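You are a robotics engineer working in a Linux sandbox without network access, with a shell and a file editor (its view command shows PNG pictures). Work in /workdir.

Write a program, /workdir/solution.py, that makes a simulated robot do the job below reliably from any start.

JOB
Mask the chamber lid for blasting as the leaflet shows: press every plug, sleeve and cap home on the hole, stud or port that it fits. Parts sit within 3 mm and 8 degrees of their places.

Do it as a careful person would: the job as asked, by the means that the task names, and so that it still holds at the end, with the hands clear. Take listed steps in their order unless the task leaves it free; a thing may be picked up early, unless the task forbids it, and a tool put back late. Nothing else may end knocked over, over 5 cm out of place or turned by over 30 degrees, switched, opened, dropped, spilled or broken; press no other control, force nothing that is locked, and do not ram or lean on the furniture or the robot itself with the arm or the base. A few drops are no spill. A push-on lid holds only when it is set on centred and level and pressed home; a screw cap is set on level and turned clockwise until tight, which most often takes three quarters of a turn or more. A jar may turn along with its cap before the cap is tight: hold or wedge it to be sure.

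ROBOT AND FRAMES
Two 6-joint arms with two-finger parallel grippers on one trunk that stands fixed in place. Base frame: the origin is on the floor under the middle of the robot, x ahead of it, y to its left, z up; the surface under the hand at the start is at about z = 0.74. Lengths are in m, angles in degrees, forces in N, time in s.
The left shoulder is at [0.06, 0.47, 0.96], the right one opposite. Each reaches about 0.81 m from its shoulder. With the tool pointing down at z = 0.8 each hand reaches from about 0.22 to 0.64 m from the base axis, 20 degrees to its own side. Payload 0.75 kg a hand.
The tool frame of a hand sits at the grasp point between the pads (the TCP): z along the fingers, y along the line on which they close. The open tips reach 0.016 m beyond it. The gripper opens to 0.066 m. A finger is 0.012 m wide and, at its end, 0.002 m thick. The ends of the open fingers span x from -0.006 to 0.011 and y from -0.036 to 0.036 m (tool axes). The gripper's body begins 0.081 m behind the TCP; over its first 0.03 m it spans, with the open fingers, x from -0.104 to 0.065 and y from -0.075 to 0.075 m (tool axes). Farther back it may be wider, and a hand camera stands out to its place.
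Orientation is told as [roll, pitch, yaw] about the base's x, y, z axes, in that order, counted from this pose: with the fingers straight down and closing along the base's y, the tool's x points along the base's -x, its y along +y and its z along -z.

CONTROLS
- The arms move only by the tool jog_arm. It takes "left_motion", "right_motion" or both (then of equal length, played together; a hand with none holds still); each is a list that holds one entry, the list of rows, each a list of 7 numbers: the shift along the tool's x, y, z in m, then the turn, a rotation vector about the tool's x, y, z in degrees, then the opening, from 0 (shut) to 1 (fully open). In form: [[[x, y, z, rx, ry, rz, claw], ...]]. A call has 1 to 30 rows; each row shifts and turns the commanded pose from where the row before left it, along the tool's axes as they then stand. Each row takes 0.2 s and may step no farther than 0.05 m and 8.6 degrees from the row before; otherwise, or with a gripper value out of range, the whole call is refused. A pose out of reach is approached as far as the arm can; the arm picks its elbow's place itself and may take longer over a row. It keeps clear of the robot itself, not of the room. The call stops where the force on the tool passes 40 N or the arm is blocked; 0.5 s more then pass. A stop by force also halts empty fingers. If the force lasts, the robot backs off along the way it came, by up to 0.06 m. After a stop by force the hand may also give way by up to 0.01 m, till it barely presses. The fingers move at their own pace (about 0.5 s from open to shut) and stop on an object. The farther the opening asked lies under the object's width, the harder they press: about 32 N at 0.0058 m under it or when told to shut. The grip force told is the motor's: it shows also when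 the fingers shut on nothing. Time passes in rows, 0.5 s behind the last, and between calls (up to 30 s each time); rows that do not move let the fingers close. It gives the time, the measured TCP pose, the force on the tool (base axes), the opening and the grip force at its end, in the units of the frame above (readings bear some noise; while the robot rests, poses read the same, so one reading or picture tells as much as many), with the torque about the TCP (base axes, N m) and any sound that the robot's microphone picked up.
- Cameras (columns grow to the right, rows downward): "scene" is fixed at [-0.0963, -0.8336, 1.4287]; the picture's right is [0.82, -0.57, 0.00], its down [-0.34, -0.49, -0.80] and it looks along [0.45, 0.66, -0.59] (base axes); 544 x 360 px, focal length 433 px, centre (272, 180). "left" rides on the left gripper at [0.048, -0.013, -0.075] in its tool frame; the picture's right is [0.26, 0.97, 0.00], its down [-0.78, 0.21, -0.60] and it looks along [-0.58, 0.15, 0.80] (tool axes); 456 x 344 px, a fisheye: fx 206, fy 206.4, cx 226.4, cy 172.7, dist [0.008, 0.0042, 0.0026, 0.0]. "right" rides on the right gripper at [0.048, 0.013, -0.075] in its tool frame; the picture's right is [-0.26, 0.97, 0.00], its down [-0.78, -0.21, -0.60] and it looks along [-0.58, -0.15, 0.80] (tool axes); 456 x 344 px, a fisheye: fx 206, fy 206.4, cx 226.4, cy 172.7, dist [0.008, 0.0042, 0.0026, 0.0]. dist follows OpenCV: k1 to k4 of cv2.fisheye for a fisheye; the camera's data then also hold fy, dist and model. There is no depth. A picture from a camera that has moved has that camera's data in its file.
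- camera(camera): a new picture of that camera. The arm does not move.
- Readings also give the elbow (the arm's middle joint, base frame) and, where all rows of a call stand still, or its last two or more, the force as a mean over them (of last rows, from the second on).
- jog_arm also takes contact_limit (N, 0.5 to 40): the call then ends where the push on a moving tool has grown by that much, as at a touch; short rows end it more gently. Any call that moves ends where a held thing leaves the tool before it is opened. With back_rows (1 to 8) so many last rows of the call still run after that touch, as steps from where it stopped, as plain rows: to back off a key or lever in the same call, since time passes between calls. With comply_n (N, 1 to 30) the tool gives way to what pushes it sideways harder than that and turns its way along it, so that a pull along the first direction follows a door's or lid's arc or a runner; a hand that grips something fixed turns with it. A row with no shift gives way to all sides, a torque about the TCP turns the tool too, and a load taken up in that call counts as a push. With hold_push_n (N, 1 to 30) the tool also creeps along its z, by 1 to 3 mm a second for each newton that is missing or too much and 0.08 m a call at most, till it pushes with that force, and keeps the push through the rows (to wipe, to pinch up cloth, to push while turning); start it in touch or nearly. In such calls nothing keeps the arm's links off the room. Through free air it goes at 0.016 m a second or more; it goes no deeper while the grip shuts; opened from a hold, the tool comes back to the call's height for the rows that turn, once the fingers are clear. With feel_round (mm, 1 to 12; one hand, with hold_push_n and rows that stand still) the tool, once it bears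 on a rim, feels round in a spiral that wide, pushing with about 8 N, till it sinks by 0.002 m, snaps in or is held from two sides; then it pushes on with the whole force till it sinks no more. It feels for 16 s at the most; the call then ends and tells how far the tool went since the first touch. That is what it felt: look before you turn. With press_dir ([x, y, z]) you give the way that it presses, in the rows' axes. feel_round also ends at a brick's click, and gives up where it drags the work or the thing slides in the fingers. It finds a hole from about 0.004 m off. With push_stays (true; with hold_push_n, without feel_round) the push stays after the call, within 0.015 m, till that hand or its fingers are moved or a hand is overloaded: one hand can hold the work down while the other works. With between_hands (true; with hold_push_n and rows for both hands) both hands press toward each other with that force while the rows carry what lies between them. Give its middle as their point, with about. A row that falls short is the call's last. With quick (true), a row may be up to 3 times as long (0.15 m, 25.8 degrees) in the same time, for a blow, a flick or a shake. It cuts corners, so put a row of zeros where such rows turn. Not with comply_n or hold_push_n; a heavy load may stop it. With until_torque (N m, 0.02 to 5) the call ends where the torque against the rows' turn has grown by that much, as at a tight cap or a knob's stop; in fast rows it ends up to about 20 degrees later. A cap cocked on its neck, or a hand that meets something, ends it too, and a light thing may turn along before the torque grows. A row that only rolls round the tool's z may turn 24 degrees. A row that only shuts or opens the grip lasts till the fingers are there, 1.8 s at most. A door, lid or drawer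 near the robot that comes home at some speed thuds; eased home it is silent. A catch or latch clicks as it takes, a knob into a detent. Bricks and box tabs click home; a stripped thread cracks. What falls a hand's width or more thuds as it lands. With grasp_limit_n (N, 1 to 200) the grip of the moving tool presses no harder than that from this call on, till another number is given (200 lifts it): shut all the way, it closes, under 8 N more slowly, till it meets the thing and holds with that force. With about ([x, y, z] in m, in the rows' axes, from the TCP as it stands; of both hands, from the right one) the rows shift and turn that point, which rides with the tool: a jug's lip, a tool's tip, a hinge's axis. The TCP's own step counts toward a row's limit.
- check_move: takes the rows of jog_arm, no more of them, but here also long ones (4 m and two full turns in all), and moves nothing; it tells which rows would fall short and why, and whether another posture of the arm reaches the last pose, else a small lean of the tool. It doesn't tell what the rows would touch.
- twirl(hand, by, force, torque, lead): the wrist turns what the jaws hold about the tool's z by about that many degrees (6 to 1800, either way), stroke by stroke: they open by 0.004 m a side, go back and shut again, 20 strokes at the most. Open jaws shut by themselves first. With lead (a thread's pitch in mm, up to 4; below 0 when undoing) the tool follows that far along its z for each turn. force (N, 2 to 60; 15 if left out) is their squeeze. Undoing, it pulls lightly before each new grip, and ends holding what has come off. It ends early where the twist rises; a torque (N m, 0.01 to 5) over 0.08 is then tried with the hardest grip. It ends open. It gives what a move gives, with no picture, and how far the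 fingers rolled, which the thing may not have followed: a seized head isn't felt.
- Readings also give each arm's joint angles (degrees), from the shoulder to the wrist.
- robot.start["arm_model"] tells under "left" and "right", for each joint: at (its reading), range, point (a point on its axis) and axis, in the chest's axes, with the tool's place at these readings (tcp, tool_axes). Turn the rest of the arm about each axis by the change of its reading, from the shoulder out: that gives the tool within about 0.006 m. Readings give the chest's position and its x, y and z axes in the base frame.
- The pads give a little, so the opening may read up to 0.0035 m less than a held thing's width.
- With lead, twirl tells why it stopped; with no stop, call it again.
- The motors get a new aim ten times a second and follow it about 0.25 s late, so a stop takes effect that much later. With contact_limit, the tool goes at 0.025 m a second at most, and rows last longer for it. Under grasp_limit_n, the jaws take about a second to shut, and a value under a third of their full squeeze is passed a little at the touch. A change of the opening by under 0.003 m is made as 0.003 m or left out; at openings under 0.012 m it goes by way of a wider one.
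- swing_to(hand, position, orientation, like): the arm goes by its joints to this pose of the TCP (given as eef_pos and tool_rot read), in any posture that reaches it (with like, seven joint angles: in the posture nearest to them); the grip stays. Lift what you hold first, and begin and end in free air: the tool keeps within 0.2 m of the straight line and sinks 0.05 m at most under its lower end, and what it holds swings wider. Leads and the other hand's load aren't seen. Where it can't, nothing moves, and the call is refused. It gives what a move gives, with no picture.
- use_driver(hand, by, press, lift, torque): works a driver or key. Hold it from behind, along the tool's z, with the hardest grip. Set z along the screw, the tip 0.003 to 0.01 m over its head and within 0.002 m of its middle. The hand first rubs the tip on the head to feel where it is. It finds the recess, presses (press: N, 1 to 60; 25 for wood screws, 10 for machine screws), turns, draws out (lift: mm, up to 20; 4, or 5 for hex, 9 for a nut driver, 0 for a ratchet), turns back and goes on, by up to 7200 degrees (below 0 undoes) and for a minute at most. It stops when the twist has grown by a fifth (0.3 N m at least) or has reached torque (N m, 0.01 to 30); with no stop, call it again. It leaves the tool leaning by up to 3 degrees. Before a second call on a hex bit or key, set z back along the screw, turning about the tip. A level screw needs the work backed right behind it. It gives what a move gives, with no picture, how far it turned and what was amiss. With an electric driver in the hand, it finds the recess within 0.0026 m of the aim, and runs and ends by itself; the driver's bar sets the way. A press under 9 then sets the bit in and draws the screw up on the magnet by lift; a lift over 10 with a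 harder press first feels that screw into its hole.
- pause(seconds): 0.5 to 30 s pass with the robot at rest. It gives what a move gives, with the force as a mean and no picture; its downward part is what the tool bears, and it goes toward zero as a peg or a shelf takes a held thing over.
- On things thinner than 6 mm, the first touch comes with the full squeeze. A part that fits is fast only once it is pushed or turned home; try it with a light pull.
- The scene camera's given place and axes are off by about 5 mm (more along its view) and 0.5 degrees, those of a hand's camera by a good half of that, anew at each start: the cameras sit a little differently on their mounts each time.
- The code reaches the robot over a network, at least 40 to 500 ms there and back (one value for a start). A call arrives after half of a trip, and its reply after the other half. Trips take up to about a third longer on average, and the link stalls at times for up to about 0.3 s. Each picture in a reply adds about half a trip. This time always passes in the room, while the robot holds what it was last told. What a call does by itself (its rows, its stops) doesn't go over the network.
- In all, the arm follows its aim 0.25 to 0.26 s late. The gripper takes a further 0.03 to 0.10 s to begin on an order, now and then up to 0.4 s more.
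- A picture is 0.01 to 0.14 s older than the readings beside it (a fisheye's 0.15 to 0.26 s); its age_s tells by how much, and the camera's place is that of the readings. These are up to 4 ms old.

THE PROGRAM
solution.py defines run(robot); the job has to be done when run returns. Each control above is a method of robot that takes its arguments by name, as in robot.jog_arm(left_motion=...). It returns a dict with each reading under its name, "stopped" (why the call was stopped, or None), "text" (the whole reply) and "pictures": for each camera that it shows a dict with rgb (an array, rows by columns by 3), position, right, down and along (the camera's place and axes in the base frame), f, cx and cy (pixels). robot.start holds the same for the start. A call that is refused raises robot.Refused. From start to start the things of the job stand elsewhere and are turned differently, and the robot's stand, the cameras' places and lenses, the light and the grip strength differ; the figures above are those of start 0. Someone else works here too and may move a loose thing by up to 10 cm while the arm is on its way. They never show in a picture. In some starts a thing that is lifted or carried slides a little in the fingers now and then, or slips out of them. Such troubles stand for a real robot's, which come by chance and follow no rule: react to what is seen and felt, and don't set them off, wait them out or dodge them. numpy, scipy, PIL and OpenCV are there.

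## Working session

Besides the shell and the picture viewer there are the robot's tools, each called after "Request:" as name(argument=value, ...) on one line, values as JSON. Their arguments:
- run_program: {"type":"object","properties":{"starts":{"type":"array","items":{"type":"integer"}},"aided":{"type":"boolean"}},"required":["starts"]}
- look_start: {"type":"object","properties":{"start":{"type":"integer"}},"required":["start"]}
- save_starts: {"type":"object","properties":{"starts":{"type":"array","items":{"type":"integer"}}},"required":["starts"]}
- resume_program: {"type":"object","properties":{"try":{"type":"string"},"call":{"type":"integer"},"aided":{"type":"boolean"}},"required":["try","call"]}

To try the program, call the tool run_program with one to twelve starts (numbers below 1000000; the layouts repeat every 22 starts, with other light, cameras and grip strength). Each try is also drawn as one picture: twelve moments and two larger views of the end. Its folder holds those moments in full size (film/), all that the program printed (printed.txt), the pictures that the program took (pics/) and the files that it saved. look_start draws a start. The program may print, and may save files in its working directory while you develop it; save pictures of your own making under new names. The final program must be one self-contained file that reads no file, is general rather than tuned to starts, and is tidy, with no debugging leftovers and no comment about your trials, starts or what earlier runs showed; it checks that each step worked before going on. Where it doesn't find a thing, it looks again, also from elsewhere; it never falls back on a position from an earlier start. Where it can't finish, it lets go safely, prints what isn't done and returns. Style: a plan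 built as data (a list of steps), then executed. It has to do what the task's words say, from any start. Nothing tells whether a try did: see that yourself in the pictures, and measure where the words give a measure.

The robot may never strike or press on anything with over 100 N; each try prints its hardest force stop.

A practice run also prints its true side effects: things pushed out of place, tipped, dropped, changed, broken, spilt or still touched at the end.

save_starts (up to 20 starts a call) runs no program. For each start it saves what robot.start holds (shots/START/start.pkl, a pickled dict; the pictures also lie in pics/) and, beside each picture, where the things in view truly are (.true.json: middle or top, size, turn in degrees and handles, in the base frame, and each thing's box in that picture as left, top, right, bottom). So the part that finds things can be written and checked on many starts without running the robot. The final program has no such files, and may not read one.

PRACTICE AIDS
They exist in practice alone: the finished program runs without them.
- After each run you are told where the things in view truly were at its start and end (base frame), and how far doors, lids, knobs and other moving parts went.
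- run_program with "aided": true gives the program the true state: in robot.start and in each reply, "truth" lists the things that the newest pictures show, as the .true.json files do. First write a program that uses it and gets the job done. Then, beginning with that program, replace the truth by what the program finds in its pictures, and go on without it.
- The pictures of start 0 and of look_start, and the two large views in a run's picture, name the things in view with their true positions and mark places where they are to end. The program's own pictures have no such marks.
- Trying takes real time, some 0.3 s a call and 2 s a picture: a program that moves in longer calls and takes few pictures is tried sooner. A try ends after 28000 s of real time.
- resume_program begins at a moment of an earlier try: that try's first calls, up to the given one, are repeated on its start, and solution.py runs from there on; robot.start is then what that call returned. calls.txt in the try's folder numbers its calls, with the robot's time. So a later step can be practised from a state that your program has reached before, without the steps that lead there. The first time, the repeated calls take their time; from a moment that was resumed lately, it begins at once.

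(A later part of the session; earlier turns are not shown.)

Request:
run_program(starts=[0,1,2,3,5,7,8,10,13,15,16,20])

```text
start 0: the program ran to its end; ended at 163 s after 68 calls; force stops 0; side effects: none; picture: runs/021_start0/film.png
truly, at the start (base frame, m): small masking plug middle [0.26, 0.234, 0.747], turned -28.0 degrees; small masking plug middle [0.484, 0.042, 0.747], turned -162.0 degrees; small masking plug middle [0.468, 0.143, 0.747], turned 161.0 degrees; large masking plug middle [0.269, -0.126, 0.749], turned 148.0 degrees; large masking plug middle [0.348, -0.503, 0.749], turned -94.0 degrees; large masking plug middle [0.487, -0.315, 0.749], turned 50.0 degrees; stud sleeve middle [0.552, -0.138, 0.747], turned 26.0 degrees; stud sleeve middle [0.329, 0.235, 0.747], turned -11.0 degrees; slot plug middle [0.299, -0.388, 0.749], turned 166.0 degrees; wide port cap middle [0.612, -0.038, 0.747], turned -178.0 degrees; wide port cap middle [0.309, -0.231, 0.747], turned 69.0 degrees; narrow port cap middle [0.317, 0.355, 0.747], turned 40.0 degrees; narrow port cap middle [0.428, -0.403, 0.747], turned -36.0 degrees; leaflet middle [0.64, -0.417, 0.873], turned -91.0 degrees
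truly, at the end (base frame, m): small masking plug middle [0.484, 0.042, 0.747], turned -162.0 degrees; small masking plug middle [0.539, -0.086, 0.747], turned 98.0 degrees; small masking plug middle [0.468, 0.143, 0.747], turned 161.0 degrees; large masking plug middle [0.269, -0.126, 0.749], turned 148.0 degrees; large masking plug middle [0.348, -0.503, 0.749], turned -94.0 degrees; large masking plug middle [0.487, -0.315, 0.749], turned 50.0 degrees; stud sleeve middle [0.552, -0.138, 0.747], turned 26.0 degrees; slot plug middle [0.299, -0.388, 0.749], turned 166.0 degrees; wide port cap middle [0.612, -0.038, 0.747], turned -178.0 degrees; wide port cap middle [0.309, -0.231, 0.747], turned 69.0 degrees; narrow port cap middle [0.317, 0.355, 0.747], turned 40.0 degrees; narrow port cap middle [0.428, -0.403, 0.747], turned -36.0 degrees; leaflet middle [0.64, -0.417, 0.873], turned -91.0 degrees

start 1: the program ran to its end; ended at 144 s after 51 calls; force stops 0; side effects: none; picture: runs/021_start1/film.png
truly, at the start (base frame, m): small masking plug middle [0.569, 0.335, 0.747], turned -19.0 degrees; small masking plug middle [0.494, 0.287, 0.747], turned -175.0 degrees; small masking plug middle [0.551, 0.238, 0.747], turned -60.0 degrees; small masking plug middle [0.36, 0.112, 0.747], turned 151.0 degrees; large masking plug middle [0.604, -0.236, 0.749], turned -132.0 degrees; large masking plug middle [0.443, -0.042, 0.749], turned -105.0 degrees; large masking plug middle [0.367, -0.063, 0.749], turned -104.0 degrees; stud sleeve middle [0.371, 0.399, 0.747], turned 170.0 degrees; stud sleeve middle [0.391, 0.058, 0.747], turned 62.0 degrees; slot plug middle [0.381, -0.407, 0.749], turned 175.0 degrees; wide port cap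 middle [0.518, 0.16, 0.747], turned 114.0 degrees; wide port cap middle [0.419, -0.145, 0.747], turned -111.0 degrees; narrow port cap middle [0.359, 0.305, 0.747], turned -90.0 degrees; narrow port cap middle [0.55, -0.293, 0.747], turned -29.0 degrees; leaflet middle [0.754, -0.335, 0.873], turned -86.0 degrees
truly, at the end (base frame, m): small masking plug middle [0.569, 0.335, 0.747], turned -19.0 degrees; small masking plug middle [0.494, 0.287, 0.747], turned -175.0 degrees; small masking plug middle [0.551, 0.238, 0.747], turned -60.0 degrees; small masking plug middle [0.36, 0.112, 0.747], turned 151.0 degrees; large masking plug middle [0.443, -0.042, 0.749], turned -105.0 degrees; large masking plug middle [0.367, -0.063, 0.749], turned -104.0 degrees; stud sleeve middle [0.391, 0.058, 0.747], turned 62.0 degrees; slot plug middle [0.381, -0.407, 0.749], turned 175.0 degrees; wide port cap middle [0.518, 0.16, 0.747], turned 114.0 degrees; wide port cap middle [0.419, -0.145, 0.747], turned -111.0 degrees; narrow port cap middle [0.359, 0.305, 0.747], turned -90.0 degrees; filament middle [0.49, 0.649, 0.756], turned -90.0 degrees; leaflet middle [0.754, -0.335, 0.873], turned -86.0 degrees; pole rod middle [0.575, 0.687, 0.782], turned -90.0 degrees

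start 2: the program ran to its end; ended at 137 s after 54 calls; force stops 0; side effects: none; picture: runs/021_start2/film.png
truly, at the start (base frame, m): small masking plug middle [0.339, 0.427, 0.747], turned -124.0 degrees; small masking plug middle [0.332, -0.024, 0.747], turned 137.0 degrees; small masking plug middle [0.365, 0.376, 0.747], turned 120.0 degrees; small masking plug middle [0.574, 0.096, 0.747], turned 65.0 degrees; large masking plug middle [0.483, -0.239, 0.749], turned 172.0 degrees; large masking plug middle [0.262, -0.064, 0.749], turned 155.0 degrees; large masking plug middle [0.534, -0.215, 0.749], turned 139.0 degrees; stud sleeve middle [0.302, 0.06, 0.747], turned 153.0 degrees; stud sleeve middle [0.6, 0.16, 0.747], turned 174.0 degrees; slot plug middle [0.346, -0.128, 0.749], turned 102.0 degrees; wide port cap middle [0.451, 0.298, 0.747], turned 179.0 degrees; wide port cap middle [0.278, -0.129, 0.747], turned -171.0 degrees; narrow port cap middle [0.519, 0.386, 0.747], turned 85.0 degrees; narrow port cap middle [0.271, -0.344, 0.747], turned 9.0 degrees
truly, at the end (base frame, m): small masking plug middle [0.339, 0.427, 0.747], turned -124.0 degrees; small masking plug middle [0.332, -0.024, 0.747], turned 137.0 degrees; small masking plug middle [0.574, 0.096, 0.747], turned 65.0 degrees; large masking plug middle [0.483, -0.239, 0.749], turned 172.0 degrees; large masking plug middle [0.262, -0.064, 0.749], turned 155.0 degrees; large masking plug middle [0.534, -0.215, 0.749], turned 139.0 degrees; stud sleeve middle [0.302, 0.06, 0.747], turned 153.0 degrees; stud sleeve middle [0.6, 0.16, 0.747], turned 174.0 degrees; slot plug middle [0.346, -0.128, 0.749], turned 102.0 degrees; wide port cap middle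 [0.278, -0.129, 0.747], turned -171.0 degrees; narrow port cap middle [0.519, 0.386, 0.747], turned 85.0 degrees; narrow port cap middle [0.271, -0.344, 0.747], turned 9.0 degrees; leaflet middle [0.667, -0.332, 0.873], turned -90.0 degrees; pole rod middle [0.475, 0.687, 0.782], turned -90.0 degrees; pole rod middle [0.475, 0.739, 0.782], turned -90.0 degrees

start 3: the program ran to its end; ended at 123 s after 53 calls; force stops 0; side effects: none; picture: runs/021_start3/film.png
truly, at the start (base frame, m): small masking plug middle [0.465, 0.253, 0.747], turned 44.0 degrees; small masking plug middle [0.324, -0.219, 0.747], turned 146.0 degrees; small masking plug middle [0.535, 0.105, 0.747], turned 166.0 degrees; small masking plug middle [0.363, -0.041, 0.747], turned -170.0 degrees; large masking plug middle [0.296, -0.364, 0.749], turned -162.0 degrees; large masking plug middle [0.322, -0.303, 0.749], turned 43.0 degrees; large masking plug middle [0.266, -0.31, 0.749], turned -36.0 degrees; stud sleeve middle [0.284, 0.089, 0.747], turned -45.0 degrees; stud sleeve middle [0.438, 0.115, 0.747], turned 173.0 degrees; slot plug middle [0.318, -0.112, 0.749], turned 117.0 degrees; wide port cap middle [0.509, 0.193, 0.747], turned -97.0 degrees; wide port cap middle [0.491, -0.433, 0.747], turned 142.0 degrees; narrow port cap middle [0.577, -0.117, 0.747], turned 95.0 degrees; narrow port cap middle [0.374, -0.604, 0.747], turned -159.0 degrees
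truly, at the end (base frame, m): small masking plug middle [0.465, 0.253, 0.747], turned 44.0 degrees; small masking plug middle [0.324, -0.219, 0.747], turned 146.0 degrees; small masking plug middle [0.535, 0.105, 0.747], turned 166.0 degrees; small masking plug middle [0.363, -0.041, 0.747], turned -170.0 degrees; large masking plug middle [0.296, -0.364, 0.749], turned -162.0 degrees; large masking plug middle [0.322, -0.303, 0.749], turned 43.0 degrees; large masking plug middle [0.266, -0.31, 0.749], turned -36.0 degrees; stud sleeve middle [0.284, 0.089, 0.747], turned -45.0 degrees; stud sleeve middle [0.438, 0.115, 0.747], turned 173.0 degrees; slot plug middle [0.318, -0.112, 0.749], turned 117.0 degrees; wide port cap middle [0.509, 0.193, 0.747], turned -97.0 degrees; wide port cap middle [0.491, -0.433, 0.747], turned 142.0 degrees; narrow port cap middle [0.577, -0.117, 0.747], turned 95.0 degrees; narrow port cap middle [0.374, -0.604, 0.747], turned -159.0 degrees; filament middle [0.39, 0.499, 0.756], turned -90.0 degrees; leaflet middle [0.653, -0.411, 0.873], turned -90.0 degrees

start 5: the program ran to its end; ended at 136 s after 56 calls; force stops 0; side effects: none; picture: runs/021_start5/film.png
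truly, at the start (base frame, m): small masking plug middle [0.449, 0.173, 0.747], turned 3.0 degrees; small masking plug middle [0.332, 0.028, 0.747], turned 138.0 degrees; small masking plug middle [0.631, 0.105, 0.747], turned -175.0 degrees; small masking plug middle [0.37, -0.076, 0.747], turned 168.0 degrees; large masking plug middle [0.589, -0.28, 0.749], turned -120.0 degrees; large masking plug middle [0.531, -0.323, 0.749], turned 58.0 degrees; large masking plug middle [0.463, -0.454, 0.749], turned 160.0 degrees; stud sleeve middle [0.534, 0.16, 0.747], turned 134.0 degrees; stud sleeve middle [0.42, 0.281, 0.747], turned 163.0 degrees; slot plug middle [0.493, -0.317, 0.749], turned 167.0 degrees; wide port cap middle [0.371, -0.158, 0.747], turned 43.0 degrees; wide port cap middle [0.345, -0.301, 0.747], turned 29.0 degrees; narrow port cap middle [0.517, 0.061, 0.747], turned -37.0 degrees; narrow port cap middle [0.342, -0.521, 0.747], turned -5.0 degrees; leaflet middle [0.714, -0.425, 0.873], turned -90.0 degrees
truly, at the end (base frame, m): small masking plug middle [0.449, 0.173, 0.747], turned 3.0 degrees; small masking plug middle [0.332, 0.028, 0.747], turned 138.0 degrees; small masking plug middle [0.631, 0.105, 0.747], turned -175.0 degrees; small masking plug middle [0.37, -0.076, 0.747], turned 168.0 degrees; large masking plug middle [0.589, -0.28, 0.749], turned -120.0 degrees; large masking plug middle [0.531, -0.323, 0.749], turned 58.0 degrees; large masking plug middle [0.463, -0.454, 0.749], turned 160.0 degrees; stud sleeve middle [0.534, 0.16, 0.747], turned 134.0 degrees; stud sleeve middle [0.42, 0.281, 0.747], turned 163.0 degrees; slot plug middle [0.493, -0.317, 0.749], turned 167.0 degrees; wide port cap middle [0.371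, -0.158, 0.747], turned 43.0 degrees; wide port cap middle [0.345, -0.301, 0.747], turned 29.0 degrees; narrow port cap middle [0.517, 0.061, 0.747], turned -37.0 degrees; narrow port cap middle [0.342, -0.521, 0.747], turned -5.0 degrees; leaflet middle [0.714, -0.425, 0.873], turned -90.0 degrees; filament middle [0.44, 0.549, 0.756], turned -90.0 degrees

start 7: the program ran to its end; ended at 138 s after 58 calls; force stops 0; side effects: none; picture: runs/021_start7/film.png
truly, at the start (base frame, m): small masking plug middle [0.55, 0.221, 0.747], turned 155.0 degrees; small masking plug middle [0.564, 0.396, 0.747], turned 136.0 degrees; small masking plug middle [0.701, 0.145, 0.747], turned -178.0 degrees; small masking plug middle [0.602, 0.306, 0.747], turned -52.0 degrees; large masking plug middle [0.505, -0.363, 0.749], turned 84.0 degrees; large masking plug middle [0.547, -0.309, 0.749], turned -133.0 degrees; large masking plug middle [0.367, -0.294, 0.749], turned 70.0 degrees; stud sleeve middle [0.354, 0.126, 0.747], turned -87.0 degrees; stud sleeve middle [0.612, 0.356, 0.747], turned -14.0 degrees; slot plug middle [0.382, -0.143, 0.749], turned 105.0 degrees; wide port cap middle [0.404, 0.054, 0.747], turned 154.0 degrees; wide port cap middle [0.566, -0.219, 0.747], turned -145.0 degrees; narrow port cap middle [0.39, 0.418, 0.747], turned 146.0 degrees; narrow port cap middle [0.371, -0.062, 0.747], turned 79.0 degrees
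truly, at the end (base frame, m): small masking plug middle [0.55, 0.221, 0.747], turned 155.0 degrees; small masking plug middle [0.564, 0.396, 0.747], turned 136.0 degrees; small masking plug middle [0.701, 0.145, 0.747], turned -178.0 degrees; small masking plug middle [0.602, 0.306, 0.747], turned -52.0 degrees; large masking plug middle [0.505, -0.363, 0.749], turned 84.0 degrees; large masking plug middle [0.547, -0.309, 0.749], turned -133.0 degrees; large masking plug middle [0.367, -0.294, 0.749], turned 70.0 degrees; stud sleeve middle [0.354, 0.126, 0.747], turned -87.0 degrees; stud sleeve middle [0.612, 0.356, 0.747], turned -14.0 degrees; slot plug middle [0.382, -0.143, 0.749], turned 105.0 degrees; wide port cap middle [0.404, 0.054, 0.747], turned 154.0 degrees; wide port cap middle [0.566, -0.219, 0.747], turned -145.0 degrees; narrow port cap middle [0.39, 0.418, 0.747], turned 146.0 degrees; narrow port cap middle [0.371, -0.062, 0.747], turned 79.0 degrees; leaflet middle [0.764, -0.275, 0.873], turned -90.0 degrees; filament middle [0.49, 0.699, 0.756], turned -90.0 degrees

start 8: the program ran to its end; ended at 158 s after 62 calls; force stops 0; side effects: none; picture: runs/021_start8/film.png
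truly, at the start (base frame, m): small masking plug middle [0.459, 0.415, 0.747], turned -52.0 degrees; small masking plug middle [0.355, -0.062, 0.747], turned -167.0 degrees; small masking plug middle [0.592, 0.051, 0.747], turned -58.0 degrees; small masking plug middle [0.612, 0.205, 0.747], turned 62.0 degrees; large masking plug middle [0.453, -0.285, 0.749], turned 150.0 degrees; large masking plug middle [0.304, -0.061, 0.749], turned -25.0 degrees; large masking plug middle [0.506, -0.218, 0.749], turned 146.0 degrees; stud sleeve middle [0.542, 0.134, 0.747], turned 19.0 degrees; stud sleeve middle [0.338, 0.18, 0.747], turned -76.0 degrees; slot plug middle [0.434, -0.197, 0.751], turned 138.0 degrees; wide port cap middle [0.455, 0.173, 0.747], turned 14.0 degrees; wide port cap middle [0.358, -0.137, 0.747], turned -89.0 degrees; narrow port cap middle [0.35, 0.016, 0.747], turned 132.0 degrees; narrow port cap middle [0.341, -0.302, 0.747], turned 167.0 degrees; leaflet middle [0.667, -0.253, 0.873], turned -90.0 degrees
truly, at the end (base frame, m): small masking plug middle [0.459, 0.415, 0.747], turned -52.0 degrees; small masking plug middle [0.355, -0.062, 0.747], turned -167.0 degrees; small masking plug middle [0.592, 0.051, 0.747], turned -58.0 degrees; small masking plug middle [0.612, 0.205, 0.747], turned 62.0 degrees; large masking plug middle [0.453, -0.285, 0.749], turned 150.0 degrees; large masking plug middle [0.304, -0.061, 0.749], turned -25.0 degrees; large masking plug middle [0.506, -0.218, 0.749], turned 146.0 degrees; stud sleeve middle [0.542, 0.134, 0.747], turned 19.0 degrees; stud sleeve middle [0.338, 0.18, 0.747], turned -76.0 degrees; slot plug middle [0.434, -0.197, 0.751], turned 138.0 degrees; wide port cap middle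 [0.455, 0.173, 0.747], turned 14.0 degrees; wide port cap middle [0.358, -0.137, 0.747], turned -89.0 degrees; narrow port cap middle [0.35, 0.016, 0.747], turned 132.0 degrees; narrow port cap middle [0.341, -0.302, 0.747], turned 167.0 degrees; leaflet middle [0.667, -0.253, 0.873], turned -90.0 degrees; pole rod middle [0.525, 0.687, 0.782], turned -90.0 degrees

start 10: the program ran to its end; ended at 150 s after 57 calls; force stops 0; side effects: none; picture: runs/021_start10/film.png
truly, at the start (base frame, m): small masking plug middle [0.509, 0.167, 0.747], turned 113.0 degrees; small masking plug middle [0.291, 0.024, 0.747], turned -178.0 degrees; small masking plug middle [0.359, 0.038, 0.747], turned -85.0 degrees; small masking plug middle [0.578, 0.123, 0.747], turned 114.0 degrees; large masking plug middle [0.389, -0.038, 0.749], turned -127.0 degrees; large masking plug middle [0.613, 0.004, 0.749], turned 116.0 degrees; large masking plug middle [0.354, -0.105, 0.749], turned -133.0 degrees; stud sleeve middle [0.535, 0.266, 0.747], turned -128.0 degrees; stud sleeve middle [0.445, 0.114, 0.747], turned 160.0 degrees; slot plug middle [0.461, -0.231, 0.749], turned 172.0 degrees; wide port cap middle [0.63, 0.235, 0.747], turned -117.0 degrees; wide port cap middle [0.324, -0.025, 0.747], turned -1.0 degrees; narrow port cap middle [0.328, 0.096, 0.747], turned 78.0 degrees; narrow port cap middle [0.366, -0.42, 0.747], turned 7.0 degrees
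truly, at the end (base frame, m): small masking plug middle [0.509, 0.167, 0.747], turned 113.0 degrees; small masking plug middle [0.291, 0.024, 0.747], turned -178.0 degrees; small masking plug middle [0.359, 0.038, 0.747], turned -85.0 degrees; small masking plug middle [0.578, 0.123, 0.747], turned 114.0 degrees; large masking plug middle [0.389, -0.038, 0.749], turned -127.0 degrees; large masking plug middle [0.613, 0.004, 0.749], turned 116.0 degrees; large masking plug middle [0.354, -0.105, 0.749], turned -133.0 degrees; stud sleeve middle [0.535, 0.266, 0.747], turned -128.0 degrees; stud sleeve middle [0.445, 0.114, 0.747], turned 160.0 degrees; slot plug middle [0.461, -0.231, 0.749], turned 172.0 degrees; wide port cap middle [0.63, 0.235, 0.747], turned -117.0 degrees; wide port cap middle [0.324, -0.025, 0.747], turned -1.0 degrees; narrow port cap middle [0.328, 0.096, 0.747], turned 78.0 degrees; narrow port cap middle [0.366, -0.42, 0.747], turned 7.0 degrees; filament middle [0.44, 0.649, 0.756], turned -90.0 degrees

start 13: the program ran to its end; ended at 118 s after 50 calls; force stops 0; side effects: none; picture: runs/021_start13/film.png
truly, at the start (base frame, m): small masking plug middle [0.363, 0.265, 0.747], turned 151.0 degrees; small masking plug middle [0.291, 0.032, 0.747], turned -160.0 degrees; small masking plug middle [0.567, 0.306, 0.747], turned 122.0 degrees; large masking plug middle [0.464, -0.133, 0.749], turned -45.0 degrees; large masking plug middle [0.405, -0.153, 0.749], turned -1.0 degrees; large masking plug middle [0.307, -0.085, 0.749], turned -10.0 degrees; stud sleeve middle [0.248, 0.091, 0.747], turned 147.0 degrees; stud sleeve middle [0.324, 0.456, 0.747], turned -119.0 degrees; slot plug middle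 [0.383, -0.198, 0.749], turned 1.0 degrees; wide port cap middle [0.258, 0.152, 0.747], turned 150.0 degrees; wide port cap middle [0.236, -0.023, 0.747], turned -116.0 degrees; narrow port cap middle [0.478, 0.294, 0.747], turned -53.0 degrees; narrow port cap middle [0.423, -0.264, 0.747], turned -106.0 degrees; leaflet middle [0.61, -0.206, 0.873], turned -90.0 degrees
truly, at the end (base frame, m): small masking plug middle [0.363, 0.265, 0.747], turned 151.0 degrees; small masking plug middle [0.291, 0.032, 0.747], turned -160.0 degrees; small masking plug middle [0.567, 0.306, 0.747], turned 122.0 degrees; small masking plug middle [0.491, 0.134, 0.747], turned 106.0 degrees; large masking plug middle [0.464, -0.133, 0.749], turned -45.0 degrees; large masking plug middle [0.405, -0.153, 0.749], turned -1.0 degrees; large masking plug middle [0.307, -0.085, 0.749], turned -10.0 degrees; stud sleeve middle [0.248, 0.091, 0.747], turned 147.0 degrees; slot plug middle [0.383, -0.198, 0.749], turned 1.0 degrees; wide port cap middle [0.258, 0.152, 0.747], turned 150.0 degrees; wide port cap middle [0.236, -0.023, 0.747], turned -116.0 degrees; narrow port cap middle [0.478, 0.294, 0.747], turned -53.0 degrees; narrow port cap middle [0.423, -0.264, 0.747], turned -106.0 degrees; leaflet middle [0.61, -0.206, 0.873], turned -90.0 degrees

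start 15: the program ran to its end; ended at 133 s after 54 calls; force stops 0; side effects: none; picture: runs/021_start15/film.png
truly, at the start (base frame, m): small masking plug middle [0.286, 0.459, 0.747], turned 55.0 degrees; small masking plug middle [0.578, 0.389, 0.747], turned 151.0 degrees; small masking plug middle [0.47, 0.198, 0.747], turned -38.0 degrees; small masking plug middle [0.291, 0.046, 0.747], turned 105.0 degrees; large masking plug middle [0.59, 0.042, 0.749], turned 4.0 degrees; large masking plug middle [0.314, -0.142, 0.749], turned -57.0 degrees; large masking plug middle [0.287, -0.071, 0.749], turned -161.0 degrees; stud sleeve middle [0.256, 0.348, 0.747], turned -105.0 degrees; stud sleeve middle [0.286, 0.26, 0.747], turned 151.0 degrees; slot plug middle [0.307, -0.338, 0.75], turned 80.0 degrees; wide port cap middle [0.417, 0.281, 0.747], turned 163.0 degrees; wide port cap middle [0.421, -0.407, 0.747], turned 100.0 degrees; narrow port cap middle [0.667, 0.196, 0.747], turned -27.0 degrees; narrow port cap middle [0.472, -0.207, 0.747], turned -121.0 degrees; leaflet middle [0.648, -0.283, 0.873], turned -90.0 degrees
truly, at the end (base frame, m): small masking plug middle [0.286, 0.459, 0.747], turned 55.0 degrees; small masking plug middle [0.578, 0.389, 0.747], turned 151.0 degrees; small masking plug middle [0.291, 0.046, 0.747], turned 105.0 degrees; large masking plug middle [0.314, -0.142, 0.749], turned -57.0 degrees; large masking plug middle [0.287, -0.071, 0.749], turned -161.0 degrees; stud sleeve middle [0.256, 0.348, 0.747], turned -105.0 degrees; stud sleeve middle [0.286, 0.26, 0.747], turned 151.0 degrees; slot plug middle [0.307, -0.338, 0.75], turned 80.0 degrees; wide port cap middle [0.417,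 0.281, 0.747], turned 163.0 degrees; wide port cap middle [0.421, -0.407, 0.747], turned 100.0 degrees; narrow port cap middle [0.472, -0.207, 0.747], turned -121.0 degrees; leaflet middle [0.648, -0.283, 0.873], turned -90.0 degrees; filament middle [0.39, 0.699, 0.756], turned -90.0 degrees; pole rod middle [0.475, 0.737, 0.782], turned -90.0 degrees

start 16: the program ran to its end; ended at 181 s after 73 calls; force stops 0; side effects: none; picture: runs/021_start16/film.png
truly, at the start (base frame, m): small masking plug middle [0.354, 0.177, 0.747], turned -31.0 degrees; small masking plug middle [0.536, -0.039, 0.747], turned -150.0 degrees; small masking plug middle [0.373, -0.119, 0.747], turned 171.0 degrees; small masking plug middle [0.292, -0.098, 0.747], turned 158.0 degrees; large masking plug middle [0.308, -0.507, 0.749], turned -151.0 degrees; large masking plug middle [0.452, -0.675, 0.749], turned -112.0 degrees; large masking plug middle [0.364, -0.403, 0.749], turned 95.0 degrees; stud sleeve middle [0.621, -0.287, 0.747], turned -66.0 degrees; stud sleeve middle [0.329, -0.014, 0.747], turned -123.0 degrees; slot plug middle [0.326, -0.317, 0.749], turned 63.0 degrees; wide port cap middle [0.36, -0.242, 0.747], turned 57.0 degrees; wide port cap middle [0.468, -0.54, 0.747], turned -166.0 degrees; narrow port cap middle [0.632, -0.205, 0.747], turned -102.0 degrees; narrow port cap middle [0.55, -0.428, 0.747], turned 141.0 degrees; leaflet middle [0.703, -0.542, 0.873], turned -91.0 degrees
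truly, at the end (base frame, m): small masking plug middle [0.354, 0.177, 0.747], turned -31.0 degrees; small masking plug middle [0.536, -0.039, 0.747], turned -150.0 degrees; small masking plug middle [0.373, -0.119, 0.747], turned 171.0 degrees; small masking plug middle [0.292, -0.098, 0.747], turned 158.0 degrees; large masking plug middle [0.308, -0.507, 0.749], turned -151.0 degrees; large masking plug middle [0.364, -0.403, 0.749], turned 95.0 degrees; stud sleeve middle [0.621, -0.287, 0.747], turned -66.0 degrees; stud sleeve middle [0.329, -0.014, 0.747], turned -123.0 degrees; slot plug middle [0.326, -0.317, 0.749], turned 63.0 degrees; wide port cap middle [0.36, -0.242, 0.747], turned 57.0 degrees; wide port cap middle [0.468, -0.54, 0.747], turned -166.0 degrees; narrow port cap middle [0.632, -0.205, 0.747], turned -102.0 degrees; narrow port cap middle [0.55, -0.428, 0.747], turned 141.0 degrees; filament middle [0.44, 0.449, 0.756], turned -90.0 degrees; pole rod middle [0.525, 0.487, 0.782], turned -90.0 degrees

start 20: the program ran to its end; ended at 130 s after 54 calls; force stops 0; side effects: none; picture: runs/021_start20/film.png
truly, at the start (base frame, m): small masking plug middle [0.503, 0.39, 0.747], turned -66.0 degrees; small masking plug middle [0.389, 0.381, 0.747], turned 112.0 degrees; small masking plug middle [0.428, 0.05, 0.747], turned 174.0 degrees; small masking plug middle [0.444, 0.007, 0.747], turned 13.0 degrees; large masking plug middle [0.367, -0.37, 0.749], turned -125.0 degrees; large masking plug middle [0.346, -0.21, 0.749], turned -112.0 degrees; stud sleeve middle [0.638, 0.406, 0.747], turned -115.0 degrees; stud sleeve middle [0.517, 0.258, 0.747], turned 96.0 degrees; slot plug middle [0.361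, -0.11, 0.749], turned 153.0 degrees; wide port cap middle [0.638, 0.224, 0.747], turned 147.0 degrees; wide port cap middle [0.507, -0.334, 0.747], turned 178.0 degrees; narrow port cap middle [0.529, 0.319, 0.747], turned -98.0 degrees; narrow port cap middle [0.378, -0.266, 0.747], turned -17.0 degrees
truly, at the end (base frame, m): small masking plug middle [0.389, 0.381, 0.747], turned 112.0 degrees; large masking plug middle [0.346, -0.21, 0.749], turned -112.0 degrees; stud sleeve middle [0.638, 0.406, 0.747], turned -115.0 degrees; stud sleeve middle [0.517, 0.258, 0.747], turned 96.0 degrees; slot plug middle [0.361, -0.11, 0.749], turned 153.0 degrees; wide port cap middle [0.638, 0.224, 0.747], turned 147.0 degrees; wide port cap middle [0.507, -0.334, 0.747], turned 178.0 degrees; narrow port cap middle [0.529, 0.319, 0.747], turned -98.0 degrees; narrow port cap middle [0.378, -0.266, 0.747], turned -17.0 degrees; leaflet middle [0.74, -0.257, 0.873], turned -98.0 degrees; filament middle [0.49, 0.699, 0.756], turned -90.0 degrees
```

```bash
cd /workdir && ls -la . src && wc -l src/*.py
```

```text
.:
total 212
drwxr-xr-x  9 agent agent  4096 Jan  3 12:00 .
drwxr-xr-x 22 root  root   4096 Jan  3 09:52 ..
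-rw-r--r--  1 agent agent  1037 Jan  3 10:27 an4.py
-rw-r--r--  1 agent agent   484 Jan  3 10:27 an5.py
-rw-r--r--  1 agent agent  4022 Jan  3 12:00 dev.py
-rw-r--r--  1 agent agent   766 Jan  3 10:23 ex2.py
-rw-r--r--  1 agent agent  1740 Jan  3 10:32 ex3.py
-rw-r--r--  1 agent agent  1629 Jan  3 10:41 ex4.py
-rw-r--r--  1 agent agent   529 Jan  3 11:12 ex5.py
-rw-r--r--  1 agent agent  4567 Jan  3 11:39 ex6.py
-rw-r--r--  1 agent agent   977 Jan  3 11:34 ex7.py
-rw-r--r--  1 agent agent   567 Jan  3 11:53 ex8.py
-rw-r--r--  1 agent agent  1514 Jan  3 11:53 exbase.py
drwxr-xr-x  2 agent agent  4096 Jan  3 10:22 old
drwxr-xr-x  2 agent agent  4096 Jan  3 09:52 pics
drwxr-xr-x 36 agent agent  4096 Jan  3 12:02 runs
drwxr-xr-x 28 agent agent  4096 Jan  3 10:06 shots
-rw-r--r--  1 agent agent 68754 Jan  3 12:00 solution.py
drwxr-xr-x  2 agent agent  4096 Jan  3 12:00 src
drwxr-xr-x  3 agent agent  4096 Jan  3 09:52 start0
-rw-r--r--  1 agent agent   996 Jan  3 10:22 t1.py
-rw-r--r--  1 agent agent  2494 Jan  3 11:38 t10.py
-rw-r--r--  1 agent agent   285 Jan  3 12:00 t11.py
-rw-r--r--  1 agent agent   990 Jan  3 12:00 t12.py
-rw-r--r--  1 agent agent  3115 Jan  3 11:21 t2.py
-rw-r--r--  1 agent agent   311 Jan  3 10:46 t3.py
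-rw-r--r--  1 agent agent   356 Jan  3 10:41 t4.py
-rw-r--r--  1 agent agent   993 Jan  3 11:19 t5.py
-rw-r--r--  1 agent agent   541 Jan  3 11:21 t6.py
-rw-r--r--  1 agent agent  3475 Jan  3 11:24 t7.py
-rw-r--r--  1 agent agent   901 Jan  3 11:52 t8.py
-rw-r--r--  1 agent agent  1370 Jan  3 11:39 t9.py
drwxr-xr-x  2 agent agent  4096 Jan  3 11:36 tmp
-rw-r--r--  1 agent agent  1727 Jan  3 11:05 tools.py

src:
total 96
drwxr-xr-x 2 agent agent  4096 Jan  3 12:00 .
drwxr-xr-x 9 agent agent  4096 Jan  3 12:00 ..
-rw-r--r-- 1 agent agent  4900 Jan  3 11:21 10_geometry.py
-rw-r--r-- 1 agent agent  8271 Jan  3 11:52 20_picture.py
-rw-r--r-- 1 agent agent  8588 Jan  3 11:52 25_parts.py
-rw-r--r-- 1 agent agent  7464 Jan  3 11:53 30_lid.py
-rw-r--r-- 1 agent agent  6928 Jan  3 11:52 38_space.py
-rw-r--r-- 1 agent agent 11196 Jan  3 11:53 40_arm.py
-rw-r--r-- 1 agent agent  9356 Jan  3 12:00 45_world.py
-rw-r--r-- 1 agent agent  5161 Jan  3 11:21 50_planner.py
-rw-r--r-- 1 agent agent  4809 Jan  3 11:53 60_survey.py
  144 src/10_geometry.py
  161 src/20_picture.py
  172 src/25_parts.py
  159 src/30_lid.py
  136 src/38_space.py
  212 src/40_arm.py
  175 src/45_world.py
  105 src/50_planner.py
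  102 src/60_survey.py
 1366 total
```

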